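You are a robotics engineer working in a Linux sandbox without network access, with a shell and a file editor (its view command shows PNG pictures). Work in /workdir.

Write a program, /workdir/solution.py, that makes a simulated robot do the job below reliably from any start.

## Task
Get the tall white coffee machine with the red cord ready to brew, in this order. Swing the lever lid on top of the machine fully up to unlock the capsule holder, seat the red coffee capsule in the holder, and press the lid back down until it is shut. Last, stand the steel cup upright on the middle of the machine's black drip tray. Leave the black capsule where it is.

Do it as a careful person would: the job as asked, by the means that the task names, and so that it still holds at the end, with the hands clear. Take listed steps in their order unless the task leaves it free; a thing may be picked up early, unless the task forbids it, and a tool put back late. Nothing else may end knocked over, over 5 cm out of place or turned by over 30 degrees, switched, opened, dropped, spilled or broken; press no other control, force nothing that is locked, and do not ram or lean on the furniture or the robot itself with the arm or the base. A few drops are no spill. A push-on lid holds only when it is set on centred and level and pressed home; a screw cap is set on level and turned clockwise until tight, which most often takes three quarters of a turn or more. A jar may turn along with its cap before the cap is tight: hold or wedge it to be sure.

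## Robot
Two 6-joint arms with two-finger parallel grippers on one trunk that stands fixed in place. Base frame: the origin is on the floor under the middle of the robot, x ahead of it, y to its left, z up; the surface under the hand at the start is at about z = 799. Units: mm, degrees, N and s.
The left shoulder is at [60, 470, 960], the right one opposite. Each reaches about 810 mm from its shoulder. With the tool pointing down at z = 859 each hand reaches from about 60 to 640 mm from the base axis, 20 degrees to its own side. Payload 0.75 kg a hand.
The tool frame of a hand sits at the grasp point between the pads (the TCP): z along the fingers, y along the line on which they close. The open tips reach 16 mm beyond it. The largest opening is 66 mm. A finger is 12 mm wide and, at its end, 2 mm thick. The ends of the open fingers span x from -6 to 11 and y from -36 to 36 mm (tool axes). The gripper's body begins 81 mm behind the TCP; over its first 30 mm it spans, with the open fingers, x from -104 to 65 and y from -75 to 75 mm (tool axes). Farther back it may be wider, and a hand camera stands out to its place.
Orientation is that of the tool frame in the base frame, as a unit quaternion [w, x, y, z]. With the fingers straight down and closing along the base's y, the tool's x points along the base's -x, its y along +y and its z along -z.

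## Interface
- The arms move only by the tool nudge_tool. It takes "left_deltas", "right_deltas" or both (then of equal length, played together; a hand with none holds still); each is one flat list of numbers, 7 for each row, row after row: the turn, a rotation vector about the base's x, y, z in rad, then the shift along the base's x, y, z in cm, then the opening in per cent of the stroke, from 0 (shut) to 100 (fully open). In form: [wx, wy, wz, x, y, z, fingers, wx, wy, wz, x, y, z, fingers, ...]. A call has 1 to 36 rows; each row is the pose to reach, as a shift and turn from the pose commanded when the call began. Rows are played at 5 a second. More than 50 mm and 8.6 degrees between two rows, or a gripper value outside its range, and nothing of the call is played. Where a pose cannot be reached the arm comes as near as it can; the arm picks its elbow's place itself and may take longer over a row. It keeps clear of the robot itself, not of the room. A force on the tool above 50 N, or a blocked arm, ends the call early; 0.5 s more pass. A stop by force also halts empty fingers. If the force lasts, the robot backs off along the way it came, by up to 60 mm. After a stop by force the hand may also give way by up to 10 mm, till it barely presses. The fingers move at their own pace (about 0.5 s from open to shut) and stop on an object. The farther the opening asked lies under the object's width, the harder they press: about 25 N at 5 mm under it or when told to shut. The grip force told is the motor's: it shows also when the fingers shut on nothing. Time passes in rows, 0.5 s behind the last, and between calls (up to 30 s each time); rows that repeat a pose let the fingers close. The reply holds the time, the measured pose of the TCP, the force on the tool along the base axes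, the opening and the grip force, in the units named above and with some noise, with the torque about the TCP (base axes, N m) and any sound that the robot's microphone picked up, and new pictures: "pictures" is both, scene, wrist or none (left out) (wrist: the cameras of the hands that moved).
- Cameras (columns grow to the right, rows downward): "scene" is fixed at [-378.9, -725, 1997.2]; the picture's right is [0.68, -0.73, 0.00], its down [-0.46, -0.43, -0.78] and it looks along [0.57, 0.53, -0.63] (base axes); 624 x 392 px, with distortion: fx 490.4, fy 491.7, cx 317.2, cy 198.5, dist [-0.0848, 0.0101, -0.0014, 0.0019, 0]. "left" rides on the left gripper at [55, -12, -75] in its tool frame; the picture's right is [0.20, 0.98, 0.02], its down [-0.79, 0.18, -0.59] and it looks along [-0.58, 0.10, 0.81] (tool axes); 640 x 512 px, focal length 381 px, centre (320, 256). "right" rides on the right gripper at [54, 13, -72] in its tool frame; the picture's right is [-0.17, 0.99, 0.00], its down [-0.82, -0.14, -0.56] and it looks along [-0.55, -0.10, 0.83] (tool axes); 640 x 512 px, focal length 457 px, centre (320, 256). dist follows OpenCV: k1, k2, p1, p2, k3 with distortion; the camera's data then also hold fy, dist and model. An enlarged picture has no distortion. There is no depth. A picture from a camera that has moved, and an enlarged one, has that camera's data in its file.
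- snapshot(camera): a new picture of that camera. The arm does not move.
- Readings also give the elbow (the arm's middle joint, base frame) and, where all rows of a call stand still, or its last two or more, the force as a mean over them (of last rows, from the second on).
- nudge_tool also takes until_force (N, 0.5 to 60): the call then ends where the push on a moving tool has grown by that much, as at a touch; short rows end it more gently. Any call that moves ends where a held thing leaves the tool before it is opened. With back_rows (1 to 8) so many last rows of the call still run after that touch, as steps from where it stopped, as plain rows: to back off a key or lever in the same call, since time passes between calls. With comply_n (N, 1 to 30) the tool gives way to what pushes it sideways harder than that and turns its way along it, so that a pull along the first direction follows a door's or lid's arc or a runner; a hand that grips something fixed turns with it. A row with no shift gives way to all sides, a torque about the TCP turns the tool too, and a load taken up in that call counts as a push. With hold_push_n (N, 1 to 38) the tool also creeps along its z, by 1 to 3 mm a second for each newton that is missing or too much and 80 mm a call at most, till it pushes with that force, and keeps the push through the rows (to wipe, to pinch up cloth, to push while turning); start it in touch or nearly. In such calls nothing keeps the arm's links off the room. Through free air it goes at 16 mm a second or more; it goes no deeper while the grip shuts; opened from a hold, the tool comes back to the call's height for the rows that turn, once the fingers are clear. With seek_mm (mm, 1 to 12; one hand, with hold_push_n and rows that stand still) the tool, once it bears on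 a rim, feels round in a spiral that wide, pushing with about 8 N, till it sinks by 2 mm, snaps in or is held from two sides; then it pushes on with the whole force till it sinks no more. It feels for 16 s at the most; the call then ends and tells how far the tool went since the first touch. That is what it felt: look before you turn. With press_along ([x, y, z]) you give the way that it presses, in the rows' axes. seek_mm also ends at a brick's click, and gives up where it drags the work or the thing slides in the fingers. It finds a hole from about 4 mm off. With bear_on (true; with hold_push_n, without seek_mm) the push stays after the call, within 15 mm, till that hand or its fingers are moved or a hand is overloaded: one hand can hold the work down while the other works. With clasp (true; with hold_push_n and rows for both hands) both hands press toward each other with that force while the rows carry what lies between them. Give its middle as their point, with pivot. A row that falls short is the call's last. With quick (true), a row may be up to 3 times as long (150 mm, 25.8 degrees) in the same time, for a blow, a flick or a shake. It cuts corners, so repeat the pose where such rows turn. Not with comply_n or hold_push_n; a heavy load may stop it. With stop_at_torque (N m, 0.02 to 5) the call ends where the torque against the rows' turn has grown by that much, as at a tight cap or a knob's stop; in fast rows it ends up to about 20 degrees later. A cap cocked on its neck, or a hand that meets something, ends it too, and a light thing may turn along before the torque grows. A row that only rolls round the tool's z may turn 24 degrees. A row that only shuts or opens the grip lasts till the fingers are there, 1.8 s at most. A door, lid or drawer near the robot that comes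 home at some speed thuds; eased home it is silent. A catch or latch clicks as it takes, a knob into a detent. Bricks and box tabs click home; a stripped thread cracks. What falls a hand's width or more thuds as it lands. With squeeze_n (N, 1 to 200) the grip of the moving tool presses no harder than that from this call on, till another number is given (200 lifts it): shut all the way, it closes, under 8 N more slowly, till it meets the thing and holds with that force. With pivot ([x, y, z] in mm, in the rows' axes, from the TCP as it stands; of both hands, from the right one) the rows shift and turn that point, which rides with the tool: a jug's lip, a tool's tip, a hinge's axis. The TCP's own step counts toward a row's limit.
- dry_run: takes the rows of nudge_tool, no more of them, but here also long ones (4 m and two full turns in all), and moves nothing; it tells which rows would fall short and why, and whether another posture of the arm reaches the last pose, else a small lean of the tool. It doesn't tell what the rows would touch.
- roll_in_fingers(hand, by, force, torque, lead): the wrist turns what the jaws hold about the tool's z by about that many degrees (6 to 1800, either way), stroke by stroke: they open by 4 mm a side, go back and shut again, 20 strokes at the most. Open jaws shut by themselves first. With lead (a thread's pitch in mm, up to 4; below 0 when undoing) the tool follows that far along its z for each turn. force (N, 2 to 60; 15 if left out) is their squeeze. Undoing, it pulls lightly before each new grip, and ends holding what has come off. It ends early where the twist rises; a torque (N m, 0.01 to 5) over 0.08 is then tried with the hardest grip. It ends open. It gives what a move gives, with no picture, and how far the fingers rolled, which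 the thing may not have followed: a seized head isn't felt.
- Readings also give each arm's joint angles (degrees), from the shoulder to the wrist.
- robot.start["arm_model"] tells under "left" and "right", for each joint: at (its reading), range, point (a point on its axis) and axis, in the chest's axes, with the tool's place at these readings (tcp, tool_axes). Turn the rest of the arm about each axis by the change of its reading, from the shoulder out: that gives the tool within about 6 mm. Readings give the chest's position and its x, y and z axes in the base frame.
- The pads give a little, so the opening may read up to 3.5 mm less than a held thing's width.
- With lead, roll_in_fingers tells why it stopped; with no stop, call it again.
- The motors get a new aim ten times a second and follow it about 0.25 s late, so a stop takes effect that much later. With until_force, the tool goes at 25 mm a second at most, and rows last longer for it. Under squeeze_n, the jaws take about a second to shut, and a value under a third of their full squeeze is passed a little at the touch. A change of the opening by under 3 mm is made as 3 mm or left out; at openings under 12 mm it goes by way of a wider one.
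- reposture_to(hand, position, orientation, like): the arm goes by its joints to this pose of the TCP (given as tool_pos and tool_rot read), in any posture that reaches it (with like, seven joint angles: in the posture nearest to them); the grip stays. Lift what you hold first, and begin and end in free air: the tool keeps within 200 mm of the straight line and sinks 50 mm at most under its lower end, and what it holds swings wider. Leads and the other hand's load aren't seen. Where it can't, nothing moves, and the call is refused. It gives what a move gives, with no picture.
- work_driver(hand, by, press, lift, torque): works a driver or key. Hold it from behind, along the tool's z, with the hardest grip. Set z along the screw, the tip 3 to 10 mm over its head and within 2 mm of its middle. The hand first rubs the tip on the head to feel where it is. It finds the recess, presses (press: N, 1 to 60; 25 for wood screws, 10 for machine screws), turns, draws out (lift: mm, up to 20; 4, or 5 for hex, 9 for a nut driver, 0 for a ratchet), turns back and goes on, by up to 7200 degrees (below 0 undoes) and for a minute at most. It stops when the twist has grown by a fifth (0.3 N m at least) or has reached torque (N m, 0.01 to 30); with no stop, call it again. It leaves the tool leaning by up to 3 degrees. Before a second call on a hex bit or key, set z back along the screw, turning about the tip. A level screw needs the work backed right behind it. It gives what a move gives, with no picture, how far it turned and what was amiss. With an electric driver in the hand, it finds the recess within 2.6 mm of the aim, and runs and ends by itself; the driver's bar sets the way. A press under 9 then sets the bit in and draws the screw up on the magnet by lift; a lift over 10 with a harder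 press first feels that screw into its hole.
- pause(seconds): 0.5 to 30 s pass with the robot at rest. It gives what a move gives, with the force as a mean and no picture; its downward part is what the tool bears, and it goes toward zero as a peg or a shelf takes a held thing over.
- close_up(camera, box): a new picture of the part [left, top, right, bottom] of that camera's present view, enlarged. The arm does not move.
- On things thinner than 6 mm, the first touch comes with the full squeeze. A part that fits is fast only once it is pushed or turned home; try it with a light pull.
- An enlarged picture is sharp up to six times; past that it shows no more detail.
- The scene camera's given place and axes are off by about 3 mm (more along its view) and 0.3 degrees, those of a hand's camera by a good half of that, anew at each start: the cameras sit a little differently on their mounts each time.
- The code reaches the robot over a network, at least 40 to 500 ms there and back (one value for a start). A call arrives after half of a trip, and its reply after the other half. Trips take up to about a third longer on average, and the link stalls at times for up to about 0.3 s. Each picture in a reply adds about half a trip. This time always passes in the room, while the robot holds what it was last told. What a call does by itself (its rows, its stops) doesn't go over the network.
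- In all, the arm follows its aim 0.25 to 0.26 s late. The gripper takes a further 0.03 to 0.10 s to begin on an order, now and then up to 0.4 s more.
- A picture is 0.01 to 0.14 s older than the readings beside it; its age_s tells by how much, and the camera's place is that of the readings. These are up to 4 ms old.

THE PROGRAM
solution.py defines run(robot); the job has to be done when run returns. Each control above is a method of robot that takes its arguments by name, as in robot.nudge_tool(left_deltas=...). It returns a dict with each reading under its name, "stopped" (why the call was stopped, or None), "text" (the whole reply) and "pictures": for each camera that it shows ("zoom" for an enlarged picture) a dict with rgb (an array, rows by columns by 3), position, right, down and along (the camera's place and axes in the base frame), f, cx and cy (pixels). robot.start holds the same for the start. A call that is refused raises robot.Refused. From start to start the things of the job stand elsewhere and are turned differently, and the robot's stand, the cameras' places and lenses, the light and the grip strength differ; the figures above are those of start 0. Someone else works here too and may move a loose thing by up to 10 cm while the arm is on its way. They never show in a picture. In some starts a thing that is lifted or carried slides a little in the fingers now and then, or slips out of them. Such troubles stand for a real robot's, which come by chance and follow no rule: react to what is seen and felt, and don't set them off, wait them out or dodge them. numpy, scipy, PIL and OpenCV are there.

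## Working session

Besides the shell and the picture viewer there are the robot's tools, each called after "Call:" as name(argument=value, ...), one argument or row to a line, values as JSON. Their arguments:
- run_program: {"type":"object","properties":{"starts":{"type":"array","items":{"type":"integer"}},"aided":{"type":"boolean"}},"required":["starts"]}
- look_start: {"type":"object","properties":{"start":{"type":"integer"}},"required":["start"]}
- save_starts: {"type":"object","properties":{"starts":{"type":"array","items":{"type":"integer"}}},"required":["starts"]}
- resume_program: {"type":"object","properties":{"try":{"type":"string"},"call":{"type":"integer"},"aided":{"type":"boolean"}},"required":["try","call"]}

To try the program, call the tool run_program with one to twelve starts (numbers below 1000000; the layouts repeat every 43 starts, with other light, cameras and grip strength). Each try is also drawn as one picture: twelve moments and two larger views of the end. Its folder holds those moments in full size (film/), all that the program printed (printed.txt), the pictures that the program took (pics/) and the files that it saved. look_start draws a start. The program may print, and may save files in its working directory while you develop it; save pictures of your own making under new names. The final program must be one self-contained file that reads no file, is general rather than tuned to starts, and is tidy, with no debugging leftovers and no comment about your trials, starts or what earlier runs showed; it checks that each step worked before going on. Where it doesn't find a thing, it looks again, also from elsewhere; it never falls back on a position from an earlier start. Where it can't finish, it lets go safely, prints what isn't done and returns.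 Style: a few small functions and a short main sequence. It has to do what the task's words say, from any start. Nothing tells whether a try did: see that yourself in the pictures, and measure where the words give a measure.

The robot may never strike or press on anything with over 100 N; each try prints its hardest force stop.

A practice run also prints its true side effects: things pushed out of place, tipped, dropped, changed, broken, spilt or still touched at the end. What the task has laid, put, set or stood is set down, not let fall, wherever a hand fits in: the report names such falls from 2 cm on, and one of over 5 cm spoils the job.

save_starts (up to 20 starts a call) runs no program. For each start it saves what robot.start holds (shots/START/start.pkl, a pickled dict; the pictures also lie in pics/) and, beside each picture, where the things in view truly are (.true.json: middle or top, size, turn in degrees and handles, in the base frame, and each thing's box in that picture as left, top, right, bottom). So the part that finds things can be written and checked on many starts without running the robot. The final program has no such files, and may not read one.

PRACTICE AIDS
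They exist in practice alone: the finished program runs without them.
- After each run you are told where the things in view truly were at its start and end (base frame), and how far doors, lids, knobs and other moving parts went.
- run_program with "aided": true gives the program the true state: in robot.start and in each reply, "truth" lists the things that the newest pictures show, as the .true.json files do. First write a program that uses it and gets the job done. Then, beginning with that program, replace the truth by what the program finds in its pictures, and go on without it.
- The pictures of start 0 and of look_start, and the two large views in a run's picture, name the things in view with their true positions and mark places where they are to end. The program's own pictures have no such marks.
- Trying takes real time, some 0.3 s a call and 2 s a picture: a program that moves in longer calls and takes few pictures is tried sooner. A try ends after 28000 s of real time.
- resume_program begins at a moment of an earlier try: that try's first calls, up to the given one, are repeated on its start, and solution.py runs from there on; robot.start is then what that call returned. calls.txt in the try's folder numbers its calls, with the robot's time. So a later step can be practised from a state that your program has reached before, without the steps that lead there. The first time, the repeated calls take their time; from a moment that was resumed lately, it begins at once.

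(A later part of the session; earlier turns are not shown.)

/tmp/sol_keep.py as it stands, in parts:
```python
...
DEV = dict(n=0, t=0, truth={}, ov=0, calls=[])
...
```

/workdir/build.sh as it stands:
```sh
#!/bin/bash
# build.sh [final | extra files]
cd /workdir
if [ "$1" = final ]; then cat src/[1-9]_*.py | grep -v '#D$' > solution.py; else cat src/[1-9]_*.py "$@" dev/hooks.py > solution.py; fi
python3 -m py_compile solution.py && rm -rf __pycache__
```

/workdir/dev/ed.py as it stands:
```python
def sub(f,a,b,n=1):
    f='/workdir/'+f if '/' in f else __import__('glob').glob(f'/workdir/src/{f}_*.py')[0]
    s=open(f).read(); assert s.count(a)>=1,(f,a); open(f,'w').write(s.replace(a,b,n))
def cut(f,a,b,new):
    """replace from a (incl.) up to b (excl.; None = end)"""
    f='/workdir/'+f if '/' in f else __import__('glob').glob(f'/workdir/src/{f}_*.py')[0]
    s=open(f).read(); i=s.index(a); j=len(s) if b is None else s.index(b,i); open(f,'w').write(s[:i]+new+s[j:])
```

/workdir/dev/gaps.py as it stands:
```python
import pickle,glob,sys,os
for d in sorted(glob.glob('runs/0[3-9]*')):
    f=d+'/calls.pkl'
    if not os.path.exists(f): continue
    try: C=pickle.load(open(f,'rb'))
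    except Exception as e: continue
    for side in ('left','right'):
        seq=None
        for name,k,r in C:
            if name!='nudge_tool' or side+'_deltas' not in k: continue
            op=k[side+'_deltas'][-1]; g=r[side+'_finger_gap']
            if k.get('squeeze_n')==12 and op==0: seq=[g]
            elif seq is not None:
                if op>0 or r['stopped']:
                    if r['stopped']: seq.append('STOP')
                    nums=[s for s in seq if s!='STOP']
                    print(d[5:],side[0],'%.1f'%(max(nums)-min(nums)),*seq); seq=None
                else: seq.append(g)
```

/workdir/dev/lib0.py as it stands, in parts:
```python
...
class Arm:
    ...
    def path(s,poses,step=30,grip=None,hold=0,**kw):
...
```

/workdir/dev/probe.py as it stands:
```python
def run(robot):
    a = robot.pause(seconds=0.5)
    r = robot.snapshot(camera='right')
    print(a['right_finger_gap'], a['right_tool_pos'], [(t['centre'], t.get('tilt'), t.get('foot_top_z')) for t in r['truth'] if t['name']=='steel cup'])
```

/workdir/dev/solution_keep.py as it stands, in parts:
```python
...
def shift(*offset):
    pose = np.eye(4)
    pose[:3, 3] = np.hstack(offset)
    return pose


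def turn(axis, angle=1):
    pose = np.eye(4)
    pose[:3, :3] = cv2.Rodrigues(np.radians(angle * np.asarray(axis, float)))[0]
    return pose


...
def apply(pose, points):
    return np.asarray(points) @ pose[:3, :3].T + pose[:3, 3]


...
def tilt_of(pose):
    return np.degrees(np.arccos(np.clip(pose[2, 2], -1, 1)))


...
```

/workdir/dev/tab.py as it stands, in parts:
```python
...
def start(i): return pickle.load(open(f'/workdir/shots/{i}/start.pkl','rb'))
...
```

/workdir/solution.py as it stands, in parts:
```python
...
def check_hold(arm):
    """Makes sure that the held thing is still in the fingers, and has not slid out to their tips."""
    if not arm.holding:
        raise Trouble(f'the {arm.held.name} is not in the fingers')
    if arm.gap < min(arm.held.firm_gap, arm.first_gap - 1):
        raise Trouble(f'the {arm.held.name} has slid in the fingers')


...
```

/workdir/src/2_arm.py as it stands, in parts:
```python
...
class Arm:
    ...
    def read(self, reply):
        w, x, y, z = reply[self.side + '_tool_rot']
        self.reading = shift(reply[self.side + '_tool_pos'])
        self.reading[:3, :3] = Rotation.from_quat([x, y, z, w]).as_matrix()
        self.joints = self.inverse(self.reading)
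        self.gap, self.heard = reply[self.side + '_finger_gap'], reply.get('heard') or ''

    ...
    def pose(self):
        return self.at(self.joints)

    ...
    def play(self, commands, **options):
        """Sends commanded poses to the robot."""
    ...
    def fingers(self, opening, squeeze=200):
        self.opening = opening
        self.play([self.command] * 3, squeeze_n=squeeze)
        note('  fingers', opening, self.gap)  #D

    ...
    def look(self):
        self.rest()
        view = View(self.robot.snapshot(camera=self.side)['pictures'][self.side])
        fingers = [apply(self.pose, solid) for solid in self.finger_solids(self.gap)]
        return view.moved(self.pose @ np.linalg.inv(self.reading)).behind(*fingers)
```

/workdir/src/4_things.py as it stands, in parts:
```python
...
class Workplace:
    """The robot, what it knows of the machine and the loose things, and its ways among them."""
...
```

```bash
cd /workdir && grep -A70 "UNLOAD" runs/071_start474/log.txt | grep -v "travel\|correct\|mv . 1 \|sight" | cut -c1-150 | head -30; python3 dev/gaps.py | grep "^0[67].* l " | cut -c1-44 | tr '\n' ';'; grep -h " PUT" runs/071_*/log.txt | cut -d' ' -f3 | tr '\n' ' '
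```

```text
99 UNLOAD 3.4 35.4 0.55
112 PUT -5.5 [0.5 2.1 2.8 1.8 0.9 2 2 1.8 1.7 2.8 4 4.5]
112 release 
113   fingers 50 50.2
114   mv l 12 [466.2 434.9 952.3] e [0.7 -0.6 1.6] q [0 0 116 -18 43 36] F [0 0 -10] 50.2
114 released 
115   mv l 14 [194 472.2 997.6] e [0.1 -1.1 2.3] q [-1 -62 147 0 75 -1] F [9 2 6] 50.2
115 PICK left steel cup 11.7 -0.0 65.0
116   mv l 11 [398.8 443.5 993.8] e [-0.1 -0.3 0.7] q [-3 -17 125 -5 49 9] F [-12 0 -4] 50.2
118 inspect steel cup [467.6 400.2 891.4] (array([481.5, 396.7, 878.7]), np.float64(0.2)) 
119   mv l 9 [469.3 431 919.2] e [1.8 -0.2 1.2] q [-4 3 120 -5 34 7] F [-13 3 1] 50.2
121 inspect steel cup [481.4 397 878.7] (array([481.9, 394 , 879.6]), np.float64(0.5)) 
122   mv l 2 [480.9 425.2 903.5] e [-0.4 -0.9 0.3] q [-5 6 118 -5 32 7] F [-13 2 1] 50.2
123   mv l 7 [493.3 423.2 876.1] e [-0.5 -0.8 0.1] q [-5 11 118 -6 27 7] F [-11 1 2] 50.2
124   fingers 0 2.9
125   mv l 8 [498.1 423.4 911.4] e [2.1 0.7 2.2] q [-5 8 114 -6 34 7] F [-1 0 -10] 2.7
127 hold 2.7 [7.6 -30.4 -6 ] False 
127 handover 15.7 [361.6 10.1 879.5] -60.5
128   mv l 21 [391.1 15.3 908.6] e [-1.7 -1.6 -0.6] q [-53 29 82 -7 46 11] F [-12 15 -2] 2.4
130 hold 2.4 [7.6 -30.4 -6 ] False 
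131   mv l 2 [391 16.1 893 ] e [-1.7 -0.7 -1.2] q [-53 30 83 -7 43 11] F [2 -3 6] 2.4
138 PUT 4.5 [-1.2 -1.6 -1.6 -1.9 -1 0.6 2.6]
138 release 
139   fingers 50 49.9
140   mv l 12 [382.3 35.4 950 ] e [0.6 -0.9 3.7] q [-52 22 85 -7 49 11] F [11 -14 -3] 49.9
140 released 
141   mv l 18 [194.6 472.9 996.8] e [1 -0.9 1.4] q [-1 -62 147 0 75 -1] F [8 0 6] 49.9
141 PICK right steel cup 11.1 -30.0 45.0
142   mv r 21 [258.2 -15.5 949.4] e [0.2 -1.3 -1.2] q [80 16 102 -55 44 86] F [-3 -14 1] 49.9
144 inspect steel cup [361.9 8.9 883.8] (array([360.2, -12.9, 873.7]), np.float64(0.8)) 
060_start310 l 0.2 3.0 3.2 3.2 3.2 3.2 3.2 3;060_start358 l 0.0 3.1 3.1 3.1 3.1 3.1 3.1 3;060_start38 l 0.4 2.5 2.1 2.1 2.1 2.1 2.1 2.;060_start4 l 0.0 2.6 2.6 2.6 2.6 2.6 2.6 2.6;060_start448 l 0.9 3.4 2.8 2.8 2.8 2.8 2.5 2;065_start358 l 0.5 2.7 2.3 2.2 2.2 2.2 2.2 2;065_start454 l 0.0 3.3 3.3 3.3 3.3 3.3 3.3 3;065_start456 l 0.0 3.1 3.1 3.1 3.1 3.1 3.1 3;065_start457 l 0.6 5.1 4.5 4.5 4.5 4.5 4.5 4;065_start458 l 0.4 5.2 4.8 4.8 4.8 4.8 4.8 4;065_start459 l 0.3 3.3 3.3 3.0 3.0 3.0 3.0 3;065_start460 l 0.4 5.0 4.6 4.6 4.6 4.6 4.6 4;065_start462 l 0.4 2.7 2.3 2.3 2.3 2.3 2.3 2;065_start463 l 0.9 4.1 3.5 3.2 3.2 3.2 3.2 3;065_start464 l 0.4 3.2 2.8 2.8 2.8 2.8 2.8 2;071_start465 l 0.1 4.9 4.8 4.8 4.8 4.8 4.8 4;071_start466 l 0.2 3.8 3.8 3.8 3.8 3.8 3.8 3;071_start468 l 0.6 3.1 2.8 2.8 2.5 2.5 2.5 2;071_start470 l 0.1 3.0 2.9 2.9 2.9 2.9 2.9 2;071_start473 l 0.0 5.6 5.6 5.6 5.6 5.6 5.6 5;071_start474 l 1.1 4.5 3.4 3.4 3.4 3.4 3.4 3;071_start474 l 0.7 2.9 2.7 2.4 2.4 2.4 2.4 2;071_start475 l 0.3 5.1 5.1 5.1 5.1 4.8 4.8 4;071_start476 l 0.0 4.1 4.1 4.1 4.1 4.1 4.1 4;-1.4 -2.0 -0.61 0.58 -0.86 3.7 0.39 1.9 6.4 2.8 1.2 0.3 0.93 -0.27 -0.33 2.3 -0.41 -2.7 0.42 -5.5 4.5 -0.43 0.22 -2.2 3.3 -0.12 0.67 1.1 
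```

```bash
cd /workdir && python3 - <<'E'
import sys; sys.path.insert(0,'dev')
from ed import *
sub('5',"arm.first_gap - 1)","arm.first_gap - 1.5)")
E
grep -h -A8 " HOOK" runs/04[6-9]_*/log.txt runs/05[0-2]_*/log.txt | grep -E "HOOK|fingers|TROUBLE" | cut -c1-70 | awk '/HOOK/{printf "\n%s %s %s:", $3,$4,$5; next} {printf " %s", ($2=="fingers"?$4:"TROUBLE")}'; echo; cat dev/hooktest.py; cp dev/probe.py solution.py
```

```text
0.73 26.0 817.5: 2.6 2.2
3.4 28.0 811.7: 3.3 3.3
3.7 44.0 709.3: 5.3 4.3
12.4 44.0 784.8: 5.0 4.7
3.0 44.0 691.5: 4.9 4.3
5.2 42.0 786.6: 5.2 4.6
attempt.__defaults__=(3,)
def step(work):
    if work.cup.pose is None: find(work, work.cup)
    ferry(work, work.cup)
STEPS[:]=[('t', step)]
UPRIGHT_REACH = 685
_run0=run
def run(robot):
    for c in ('left','right','scene'):
        if c not in robot.start['pictures']: robot.start['pictures'][c]=robot.snapshot(camera=c)['pictures'][c]
    _run0(robot)
```

Call:
resume_program(
  try="071_start471",
  call=95,
  aided=true,
)

```text
start 471: the program ran to its end; ended at 190 s after 2 calls; force stops 0; side effects: steel cup tipped; steel cup is still touched; picture: runs/072_start471/film.png
truly, at the start (base frame, mm): capsule lid middle [471.0, -782.0, 1138.0], turned to -0.0 degrees (shut 0.0, open 100.0); coffee capsule middle [730.0, -304.0, 808.0], turned -58.0 degrees; steel cup middle [828.0, -182.0, 837.0], turned 159.0 degrees; coffee machine drip tray top [444.0, -767.0, 861.0], turned -120.0 degrees; long coffee key middle [400.0, -762.0, 1037.0], slid to -0.0 (shut 0.0, open 2.0); espresso key middle [418.0, -731.0, 1037.0], slid to -0.0 (shut 0.0, open 2.0); capsule coffee machine middle [510.0, -805.0, 956.0], turned -120.0 degrees
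truly, at the end (base frame, mm): capsule lid middle [471.0, -782.0, 1138.0], turned to -0.0 degrees (shut 0.0, open 100.0); steel cup middle [796.0, -208.0, 899.0], turned 134.0 degrees; coffee machine drip tray top [443.0, -767.0, 861.0], turned -120.0 degrees; coffee capsule middle [718.0, -432.0, 808.0], turned 142.0 degrees; humidifier mist dial middle [970.0, -179.0, 836.0], turned to 0.0 degrees (shut 0.0, open 120.0); humidifier middle [1051.0, -211.0, 919.0], turned -128.0 degrees; humidifier tank middle [1070.0, -187.0, 949.0], turned -128.0 degrees; humidifier cord middle [1040.0, -377.0, 820.0]; humidifier plug middle [1020.0, -441.0, 944.0], turned -128.0 degrees
truly, parts that move: capsule lid turns from 0 (shut) to 100 (open) degrees: -0 at the start, -0 to 100 on the way, -0 at the end; long coffee key slides from 0 (shut) to 2 (open) mm: -0 at the start, -0 to -0 on the way, -0 at the end; espresso key slides from 0 (shut) to 2 (open) mm: -0 at the start, -0 to -0 on the way, -0 at the end; humidifier mist dial turns from 0 (shut) to 120 (open) degrees: 0 at the start, 0 to 0 on the way, 0 at the end; long counter near door turns from 0 (shut) to 100 (open) degrees: 0 at the start, 0 to 0 on the way, 0 at the end; long counter far door turns from 0 (shut) to 100 (open) degrees: 0 at the start, 0 to 0 on the way, 0 at the end
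2.5 [743.4, -230.0, 901.0] [([796.0, -208.0, 899.0], 48, [832.0, 965.0])]
```

```bash
cd /workdir && ./build.sh final; cp runs/072_start471/pics/*_right.png dev/x.png
```

```text
(no output)
```

View /workdir/dev/x.png

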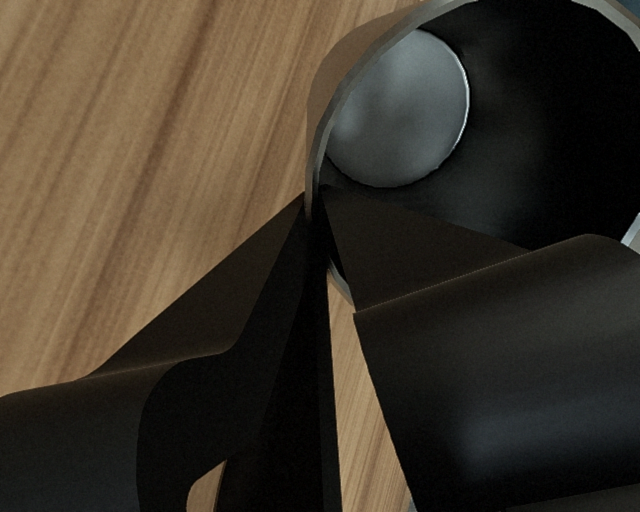

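```bash
cd /workdir && grep "correct r" runs/071_start471/log.txt | awk '$1<=90' | tail -1; grep "  machine" runs/071_start471/log.txt | awk '$1<=90' | tail -1; cat > dev/deeper.py <<'E'

def run(robot):
    for c in ('left','right','scene'):
        if c not in robot.start['pictures']: robot.start['pictures'][c]=robot.snapshot(camera=c)['pictures'][c]
    work = Workplace(robot); arm = work.right; cup = work.cup
    arm.error = np.array(ERR); work.machine = shift(*MACH[:3]) @ turn(Z, MACH[3])
    arm.opening = 0
    def tell(tag):
        arm.look(); t = DEV['truth']['steel cup'][0]
        print(tag, arm.gap, apply(np.linalg.inv(arm.pose), t['centre']).round(), t['tilt'], t['foot_top_z'][0], arm.pose[:3, 3].round(), round(tilt_of(arm.pose) - 90))
    tell('shut')
    arm.fingers(9); tell('loose')
    arm.play([arm.command @ shift(k * Z) for k in (3, 6, 9, 12, 15)]); tell('pushed')
    arm.fingers(0, 20); tell('shut')
    arm.play([shift(k * Z) @ arm.command @ shift(-k * Z) for k in range(5, 36, 5)]); tell('lifted')
E
python3 - <<'E'
import re
L=open('runs/071_start471/log.txt').read().splitlines()
e=[l for l in L if 'correct r' in l and int(l.split()[0])<=90][-1]; m=[l for l in L if '  machine' in l and int(l.split()[0])<=90][-1]
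open('dev/deeper.py','a').write('ERR=%s\nMACH=%s\n'%([float(x) for x in e.split('-> [')[1].strip(' ]').split()],[float(x) for x in re.findall(r'-?[\d.]+',m)[1:]]))
E
./build.sh dev/deeper.py
```

```text
89   correct r [0 0 -7 1.9 -0.6 0 ] -> [0.2 0.4 0.5 -1.7 -2 -0.4 6 5.5 8.8]
83   machine [519.6 -802.9 795.2] -30.3
```

Call:
resume_program(
  try="071_start471",
  call=93,
  aided=true,
)

```text
start 471: the program ran to its end; ended at 201 s after 17 calls; force stops 0; side effects: none; picture: runs/073_start471/film.png
truly, at the start (base frame, mm): capsule lid middle [471.0, -782.0, 1138.0], turned to -0.0 degrees (shut 0.0, open 100.0); coffee capsule middle [730.0, -304.0, 808.0], turned -58.0 degrees; steel cup middle [828.0, -182.0, 837.0], turned 159.0 degrees; coffee machine drip tray top [444.0, -767.0, 861.0], turned -120.0 degrees; long coffee key middle [400.0, -762.0, 1037.0], slid to -0.0 (shut 0.0, open 2.0); espresso key middle [418.0, -731.0, 1037.0], slid to -0.0 (shut 0.0, open 2.0); capsule coffee machine middle [510.0, -805.0, 956.0], turned -120.0 degrees
truly, at the end (base frame, mm): capsule lid middle [471.0, -782.0, 1138.0], turned to -0.0 degrees (shut 0.0, open 100.0); steel cup middle [859.0, -187.0, 837.0], turned 158.0 degrees; coffee machine drip tray top [443.0, -767.0, 861.0], turned -120.0 degrees; coffee capsule middle [718.0, -432.0, 808.0], turned 142.0 degrees; humidifier mist dial middle [970.0, -179.0, 836.0], turned to 0.0 degrees (shut 0.0, open 120.0); humidifier middle [1051.0, -211.0, 919.0], turned -128.0 degrees; humidifier tank middle [1070.0, -187.0, 949.0], turned -128.0 degrees; humidifier cord middle [1040.0, -377.0, 820.0]; humidifier plug middle [1020.0, -441.0, 944.0], turned -128.0 degrees
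truly, parts that move: capsule lid turns from 0 (shut) to 100 (open) degrees: -0 at the start, -0 to 100 on the way, -0 at the end; long coffee key slides from 0 (shut) to 2 (open) mm: -0 at the start, -0 to -0 on the way, -0 at the end; espresso key slides from 0 (shut) to 2 (open) mm: -0 at the start, -0 to -0 on the way, -0 at the end; humidifier mist dial turns from 0 (shut) to 120 (open) degrees: 0 at the start, 0 to 0 on the way, 0 at the end; long counter near door turns from 0 (shut) to 100 (open) degrees: 0 at the start, 0 to 0 on the way, 0 at the end; long counter far door turns from 0 (shut) to 100 (open) degrees: 0 at the start, 0 to 0 on the way, 0 at the end
shut 2.7 [ 0. 23. 42.] 48 799.0 [ 767. -216.  873.] 37
loose 9.4 [ 0.  7. 59.] 27 783.0 [ 768. -217.  874.] 37
pushed 9.4 [-3. 20. 88.] 0 794.0 [ 780. -212.  873.] 36
shut 0.0 [-3. 21. 87.] 0 794.0 [ 780. -212.  872.] 37
lifted 0.0 [ -3.  17. 127.] 0 794.0 [ 754. -222.  903.] 39
```

```bash
cd /workdir && ./build.sh final
```

```text
(no output)
```

```bash
cd /workdir && ./build.sh final && wc -l solution.py && awk 'length>120' solution.py | wc -l && python3 -m pyflakes solution.py 2>&1 | head; grep -n "open(\|#D\|truth\|imwrite\|\.save" solution.py | head; cp solution.py dev/final_074.py; ls runs | tail -5
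```

```text
1462 solution.py
0
python3.13: No module named pyflakes
071_start474
071_start475
071_start476
072_start471
073_start471
```

```bash
cd /workdir && sed -n 1,420p solution.py
```

```text
"""Gets the capsule coffee machine ready: lid up, red capsule in, lid down, cup on the tray.

Units are mm and degrees, poses are 4x4 matrices. The scene camera finds things roughly; a hand's
camera then measures them from close by, which cancels the error in that arm's readings.
"""
from contextlib import suppress
from copy import copy
from itertools import product

import cv2
import numpy as np
from scipy.ndimage import map_coordinates
from scipy.optimize import least_squares
from scipy.spatial.transform import Rotation

X, Y, Z = np.eye(3)


class Trouble(Exception):
    """A step did not work out; it may be tried again."""


# ---------------------------------------------------------------- geometry

def shift(*offset):
    pose = np.eye(4)
    pose[:3, 3] = np.hstack(offset)
    return pose


def turn(axis, angle=1):
    pose = np.eye(4)
    pose[:3, :3] = cv2.Rodrigues(np.radians(angle * np.asarray(axis, float)))[0]
    return pose


def about(pivot, motion):
    return shift(pivot) @ motion @ shift(-pivot)


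def apply(pose, points):
    return np.asarray(points) @ pose[:3, :3].T + pose[:3, 3]


def rotation_between(start, end):
    return Rotation.from_matrix(end[:3, :3] @ start[:3, :3].T).as_rotvec(degrees=True)


def blend(start, end, part):
    """The pose that lies this part of the way from start to end."""
    swing = about(start[:3, 3], turn(rotation_between(start, end), part))
    return shift(part * (end - start)[:3, 3]) @ swing @ start


def distance(a, b):
    return np.linalg.norm((a - b)[:3, 3])


def heading_of(vector):
    return np.degrees(np.arctan2(vector[1], vector[0]))


def tilt_of(pose):
    return np.degrees(np.arccos(np.clip(pose[2, 2], -1, 1)))


def tool(point, heading, pitch):
    """A hand pose whose fingers point along heading, pitch degrees below level."""
    return shift(point) @ turn(Z, heading) @ turn(Y, 90 + pitch)


def slab(centre, half, radius=0.0, axis=2, steps=4):
    """Corner points of a box whose edges along one axis are rounded."""
    i, j = [k for k in range(3) if k != axis]
    points = []
    for a, b, c in product((-1, 1), repeat=3):
        for angle in np.linspace(0, np.pi / 2, steps + 1 if radius else 1):
            point = np.zeros(3)
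            point[i] = a * (half[i] - radius + radius * np.cos(angle))
            point[j] = b * (half[j] - radius + radius * np.sin(angle))
            point[axis] = c * half[axis]
            points.append(point)
    return np.unique(np.round(points, 3), axis=0) + centre


def ring(radius, height, count=32):
    angles = np.linspace(0, 2 * np.pi, count, endpoint=False)
    return np.c_[radius * np.cos(angles), radius * np.sin(angles), np.full(count, height)]


# ---------------------------------------------------------------- shapes
# The machine's frame: origin on the counter under its middle, x towards its back, z up.
# A part is (corners of a convex solid, +1 if darker than its surroundings, the way it faces).

TRAY = np.array([-77.0, 0, 67])
HOLDER = np.array([-50.0, 0, 305])
SEAT = HOLDER + 27 * Z
HOLDER_RIM = 318
HINGE = np.array([25.0, 0, 335])
LID_SHUT, LID_OPEN = 1.7, 100
HEAD = np.r_[slab((-32, 0, 257), (83, 60, 32), 40), slab((-32, 0, 257), (71, 48, 48), 28)]
TAB = np.r_[slab((-110.3, 0, 346.5), (13, 17, 2.8), 2, axis=1, steps=2), slab((-90, 0, 343.7), (0, 17, 0))]
SKIRT = slab((-50, 0, 315), (38, 40, 9))
STRIPES = [(slab(TRAY + 8.88 * k * X, (2, 35.6, 0)), -1, Z) for k in range(-3, 4)]
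BODY_PARTS = [(np.r_[slab((-76, -0.8, 65.4), (63, 65.2, 1.6), 48), slab((-76, 33, 65.4), (63, 31.4, 1.6), 31)], 1, Z),
              (slab((-116.3, 0, 272), (0, 17.7, 6.1)), 1, -X),
              (slab((-13.5, 60.5, 257), (30, 1, 36.3), 17, axis=1), 1, Y),
              (slab((-13.5, -60.5, 257), (30, 1, 36.3), 17, axis=1), 1, -Y)]
TAB_PARTS = [(TAB, 1, None)]
SHUT_PARTS = BODY_PARTS + TAB_PARTS
OPEN_PARTS = BODY_PARTS + [(slab(HOLDER + 6.3 * Z, (29.3, 29.3, 6.3), 1.5, steps=1), 1, None),
                           (slab((27.8, 0, 313.5), (11, 29, 8.5), 1.5, steps=1), 1, None)]

# The capsule's frame: origin in the middle of its flange. The cup's: in the middle of its rim.
CAPSULE_PARTS = [(np.r_[ring(19.5, -1), ring(19.5, 1)], 1, None),
                 (np.r_[ring(14, -25.8), ring(17.4, -1)], 1, None)]

# The finger on the tool's +y side, shut.
FINGER = np.array([(x, y, z) for xs, ys, z in [((-1, 9.5), (0, 2), 16), ((-21, 19), (5, 22), -35),
                                               ((-27, 28), (7, 26), -52), ((-20, 20), (8, 27), -62)]
                   for x in xs for y in ys])


# ---------------------------------------------------------------- the arms

UPPER_ARM, FOREARM, HAND, ELBOW_KINK, STROKE = 305.85, 300.0, 199.7, 11.23, 66.0
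JOINT_RANGE = np.array([(-165, -95, 26, -150, 14, -160), (165, 68, 172, 150, 121, 160)])
ERROR_AT_FIRST = np.array([2, 1, 1, 2.5, 2, 2, 15, 15, 10])
ERROR_DRIFT = np.array([0.05, 0.05, 0.1, 0.2, 0.3, 0.2, 2, 2, 2])


def strain(joints):
    """The degrees by which the arm's weight bends each joint, and by which friction holds it back."""
    wrist = turn(Y, joints[1] + joints[2]) @ turn(Z, joints[3])
    hand = (wrist @ turn(Y, joints[4]))[:3, 2]
    elbow = wrist[0, 2] + 0.22 * hand[0]
    shoulder = np.sin(np.radians(joints[1] + ELBOW_KINK)) + 0.78 * elbow
    _, bend, twist = np.cross(Z, hand) @ wrist[:3, :3]
    return (np.array([0, 1.02 * shoulder, 0.35 * elbow, 0.5 * twist, 0.22 * bend, 0]),
            np.array([0.15, 0.43 + 0.57 * abs(shoulder), 0.5, 0.16, 0.22, 0.18]))


def eased(rows):
    """The parts of a way that are done after each of a few more than so many rows."""
    speeds = np.convolve(np.ones(1 + int(rows)), (1, 3, 3, 1) if rows > 2 else (1,))
    return np.cumsum(speeds) / speeds.sum()


class Arm:
    """One arm. Its readings are off by an error in each joint and in its base's place.

    That error is learned from what the hand's camera sees, and all poses here allow for it.
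    """

    def __init__(self, robot, side):
        self.robot, self.side = robot, side
        self.sign = 1 if side == 'right' else -1
        self.shoulder = np.add(robot.start['arm_model'][side]['point'][1], robot.start['chest position'])
        self.error, self.variance = np.zeros(9), np.diag(ERROR_AT_FIRST ** 2)
        self.opening = STROKE
        self.held, self.held_at, self.first_gap = None, None, 0
        self.drag, self.trim, self.adrift = np.zeros(6), np.zeros(6), 0
        self.read(robot.start)
        self.goal = self.joints
        self.command = self.forward(self.joints - strain(self.joints)[0] / 2)
        picture = robot.start['pictures'][side]
        self.eye = apply(np.linalg.inv(self.reading), picture['position'])
        self.sight = np.asarray(picture['along']) @ self.reading[:3, :3]

    def read(self, reply):
        w, x, y, z = reply[self.side + '_tool_rot']
        self.reading = shift(reply[self.side + '_tool_pos'])
        self.reading[:3, :3] = Rotation.from_quat([x, y, z, w]).as_matrix()
        self.joints = self.inverse(self.reading)
        self.gap, self.heard = reply[self.side + '_finger_gap'], reply.get('heard') or ''

    def forward(self, joints):
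        upper = shift(self.shoulder) @ turn(Z, joints[0]) @ turn(Y, joints[1] + ELBOW_KINK)
        fore = upper @ shift(UPPER_ARM * Z) @ turn(Y, joints[2] - ELBOW_KINK) @ shift(FOREARM * Z)
        return fore @ turn(Z, joints[3]) @ turn(Y, joints[4]) @ turn(Z, joints[5]) @ shift(HAND * Z)

    def inverse(self, reading):
        wrist = apply(reading, -HAND * Z) - self.shoulder
        span = np.linalg.norm(wrist)
        lean, at_shoulder, at_wrist = np.degrees(np.arccos(np.clip(
            [wrist[2] / span, (UPPER_ARM ** 2 + span ** 2 - FOREARM ** 2) / (2 * UPPER_ARM * span),
             (FOREARM ** 2 + span ** 2 - UPPER_ARM ** 2) / (2 * FOREARM * span)], -1, 1)))
        hand = turn(Y, -lean - at_wrist) @ turn(Z, -heading_of(wrist)) @ reading
        return np.array([heading_of(wrist), lean - at_shoulder - ELBOW_KINK, at_shoulder + at_wrist + ELBOW_KINK,
                         heading_of(hand[:, 2]), tilt_of(hand), heading_of((-hand[2, 0], hand[2, 1]))])

    def at(self, joints, change=0):
        """Where the hand truly is at these joint readings."""
        error = self.error + change
        return shift(error[6:]) @ self.forward(joints + error[:6])

    @property
    def pose(self):
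        return self.at(self.joints)

    @property
    def load(self):
        return [apply(self.held_at, self.held.body())] if self.held else []

    @property
    def holding(self):
        return self.held.held_gaps[0] < self.gap < self.held.held_gaps[1]

    def correct(self, motion, point, doubt):
        """Learns that what the camera saw round a point truly lies off by this motion (a Kalman filter).

        Doubt is how uncertain its three shifts and three turns are. Gives the motion that was adopted.
        """
        def effect(of):
            return np.r_[apply(of, point) - point, rotation_between(np.eye(4), of)]

        undo = np.linalg.inv(self.pose)
        slopes = np.transpose([100 * effect(self.at(self.joints, step / 100) @ undo) for step in np.eye(9)])
        variance = self.variance + np.diag(ERROR_DRIFT ** 2)
        gain = variance @ slopes.T @ np.linalg.inv(slopes @ variance @ slopes.T + np.diag(np.square(doubt)))
        self.error, self.variance = self.error + gain @ effect(motion), variance - gain @ slopes @ variance
        return self.pose @ undo

    def solve(self, pose):
        return self.inverse(shift(-self.error[6:]) @ pose) - self.error[:6]

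    def ease(self, pose):
        """By how many degrees the joints stay inside their range at this pose."""
        joints = self.solve(pose)
        return min((joints - JOINT_RANGE[0]).min(), (JOINT_RANGE[1] - joints).min())

    def drawn_in(self, joints, shoulder, rise):
        """These joints with the upper arm swung back to that angle and the hand raised."""
        back = max(0, min(joints[1] - shoulder, JOINT_RANGE[1, 2] - joints[2]))
        drawn = self.forward(joints + back * np.array([0, -1, 1, 0, 0, 0]))
        return self.inverse(shift(rise * Z) @ drawn).clip(*JOINT_RANGE)

    def bearing(self, point):
        return heading_of(point - self.shoulder)

    def span(self, point):
        return np.linalg.norm(point - self.shoulder)

    def play(self, commands, **options):
        """Sends commanded poses to the robot."""
        for first in range(0, len(commands), 36):
            batch = commands[first:first + 36]
            rows = [np.r_[np.radians(rotation_between(self.command, pose)), (pose - self.command)[:3, 3] / 10,
                          100 * self.opening / STROKE] for pose in batch]
            reply = self.robot.nudge_tool(**{self.side + '_deltas': np.ravel(rows).tolist()}, **options)
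            self.read(reply)
            self.command = batch[-1]
            if reply['stopped']:
                self.goal, self.drag, self.adrift = self.joints, np.zeros(6), 3
                self.command = self.forward(self.joints - 0.7 * strain(self.joints)[0])
                raise Trouble(f"the {self.side} arm was stopped: {reply['stopped']}")

    def follow(self, path, touching=False):
        """Moves along a path of joint angles, aiming ahead of each joint by its friction."""
        commands = [self.command]
        for joints in path:
            droop, friction = strain(joints)
            self.drag = np.clip(self.drag + (joints - self.goal) / 0.12, -1, 1)
            self.trim = self.trim * np.exp(-np.abs(joints - self.goal) / 15)
            self.goal = joints
            start, end = commands[-1], self.forward(joints + self.drag * (friction + self.trim) - droop)
            rows = 1 + int(max(distance(start, end) / 48, np.linalg.norm(rotation_between(start, end)) / 8.3))
            commands += [blend(start, end, (k + 1) / rows) for k in range(rows)]
        self.play(commands[1:])
        if touching:
            return
        if self.adrift:  # after a stop, only the next moves tell which pose the robot counts its rows from
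            self.command = self.reading @ np.linalg.inv(self.forward(self.goal)) @ self.command
            self.adrift -= 1
        else:
            self.trim = np.clip(self.trim + 0.7 * self.drag * (self.goal - self.joints), -friction / 2, 0.4)
        self.goal = self.joints

    def line(self, *poses, speed=60, touching=False):
        """Moves the hand straight through these poses, at speed mm a second, easing in and out."""
        stops = [self.at(self.goal), *poses]
        rows = np.cumsum([0] + [max(distance(a, b) * 5 / speed, np.linalg.norm(rotation_between(a, b)) / 4, 0.01)
                                for a, b in zip(stops, poses)])
        path = []
        for part in np.interp(rows[-1] * eased(rows[-1]), rows, range(len(stops))):
            leg = min(int(part), len(poses) - 1)
            path.append(self.solve(blend(stops[leg], stops[leg + 1], part - leg)))
        return self.follow(path, touching)

    def settle(self, pose, speed=60, within=1.5):
        """Moves straight to a pose through free air, and makes up for what the arm falls short."""
        for _ in range(3):
            self.line(pose, speed=speed)
            if distance(pose, self.pose) < within:
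                break

    def between(self, start, end, part):
        """The joint angles this part of the way from start to end. A load neither arches up nor dips."""
        joints = start + (end - start) * part
        if not self.held:
            return joints
        pose = self.forward(joints)
        arch = pose[2, 3] - np.interp(part, (0, 1), (self.forward(start)[2, 3], self.forward(end)[2, 3]))
        return self.inverse(shift(-np.clip(arch, -40, 40) * Z) @ pose)

    def swing(self, joints):
        """Moves smoothly to these joint angles."""
        start, pace = self.goal, 4 if self.held else 7
        rows = np.max(np.abs(joints - start) * (1.5, 1.2, 1, 0.6, 1, 0.6)) / pace
        self.follow([self.between(start, joints, part) for part in eased(rows)])

    def relax(self):
        """Stays where it is and stops pressing on what it touches."""
        self.goal, self.drag = self.joints, np.zeros(6)
        self.follow([self.joints])

    def lower(self, pose, doubt):
        """Lowers the hand till its load is borne, which is within doubt of this pose."""
        self.line(shift(doubt * Z) @ pose, speed=40)
        lags = [self.pose[2, 3] - pose[2, 3] - doubt]
        for height in np.arange(doubt - 2.5, -doubt - 7, -2.5):
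            if lags[-1] > np.clip(min(lags), -1, 3) + 3.5:
                break
            self.line(shift(height * Z) @ pose, touching=True)
            lags.append(self.pose[2, 3] - pose[2, 3] - height)
        self.relax()

    def fingers(self, opening, squeeze=200):
        self.opening = opening
        self.play([self.command] * 3, squeeze_n=squeeze)

    def finger_solids(self, gap):
        return [(FINGER + gap / 2 * Y) * (1, side, 1) for side in (1, -1)]

    def vantage(self, target, heading, dip, span):
        """The hand pose at which its camera looks down by dip at the target, span mm away."""
        pose = tool(target, heading, dip + np.degrees(np.arctan2(-self.sight[0], self.sight[2])))
        return pose @ shift(-self.eye - span * self.sight)

    def carrying(self, place, heading):
        """The hand pose with this heading at which the held thing is upright at that place."""
        grip = np.linalg.inv(self.held_at)
        return shift(place) @ turn(Z, heading + 90 - heading_of(grip[:, 1])) @ grip

    def rest(self):
        self.read(self.robot.pause(seconds=0.5))

    def look(self):
        self.rest()
        view = View(self.robot.snapshot(camera=self.side)['pictures'][self.side])
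        fingers = [apply(self.pose, solid) for solid in self.finger_solids(self.gap)]
        return view.moved(self.pose @ np.linalg.inv(self.reading)).behind(*fingers)


# ---------------------------------------------------------------- fitting shapes to pictures

class View:
    """One picture, its camera, and the parts of it that are known to be hidden."""

    def __init__(self, picture):
        self.rgb = cv2.GaussianBlur(np.asarray(picture['rgb'], np.float32), (0, 0), 0.8)
        self.eye = np.array(picture['position'], float)
        self.axes = np.array([picture['right'], picture['down'], picture['along']])
        self.focal = np.array([picture['f'], picture.get('fy', picture['f'])])
        self.centre = np.array([picture['cx'], picture['cy']]) - 0.5
        self.dist = np.array(picture.get('dist', np.zeros(5)), float)
        self.hidden = np.zeros(self.rgb.shape[:2], bool)

    def moved(self, motion):
        """The same picture, with the camera's place corrected by this motion."""
        view = copy(self)
        view.eye, view.axes = apply(motion, self.eye), self.axes @ motion[:3, :3].T
        return view

    def behind(self, *solids):
        """The same picture, without what these convex solids cover."""
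        view, hidden = copy(self), self.hidden.astype(np.uint8)
        for solid in solids:
            hull = cv2.convexHull(self.pixels(solid).astype(np.int32))
            cv2.fillConvexPoly(hidden, hull, 1)
            cv2.polylines(hidden, [hull], True, 1, 24)
        view.hidden = hidden > 0
        return view

    def depth(self, points):
        return (np.asarray(points) - self.eye) @ self.axes[2]

    def pixels(self, points):
        local = (np.asarray(points) - self.eye) @ self.axes.T
        x, y = (local[..., k] / np.maximum(local[..., 2], 5) for k in (0, 1))
        k1, k2, p1, p2, k3 = self.dist
        r = np.minimum(x * x + y * y, 3)
        gain = 1 + r * (k1 + r * (k2 + r * k3)) + 2 * p1 * y + 2 * p2 * x
        return np.stack([x * gain + p2 * r, y * gain + p1 * r], -1) * self.focal + self.centre

    def ray(self, pixel):
        """The step in space for each mm of depth, through this pixel."""
        flat = ((np.asarray(pixel) - self.centre) / self.focal).reshape(1, 1, 2)
        return np.append(cv2.undistortPoints(flat, np.eye(3), self.dist), 1) @ self.axes

    def channel(self, weights):
        return np.where(self.hidden, np.nan, self.rgb @ np.float32(weights))

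    def grey(self):
        return self.channel((0, 0.4, 0.6))


def sample(image, pixels):
    return map_coordinates(image, [pixels[..., 1], pixels[..., 0]], order=1, cval=np.nan)


def covered(view, solid, points):
    """Which points fall, in the picture, on this convex solid."""
    hull = cv2.convexHull(view.pixels(solid).astype(np.float32))
    return np.array([cv2.pointPolygonTest(hull, tuple(p), True) > -1 for p in view.pixels(points)], bool)


def outline(view, solid, spacing):
    """Points on a convex solid's silhouette, with their outward normals in the picture."""
    pixels = view.pixels(solid)
```

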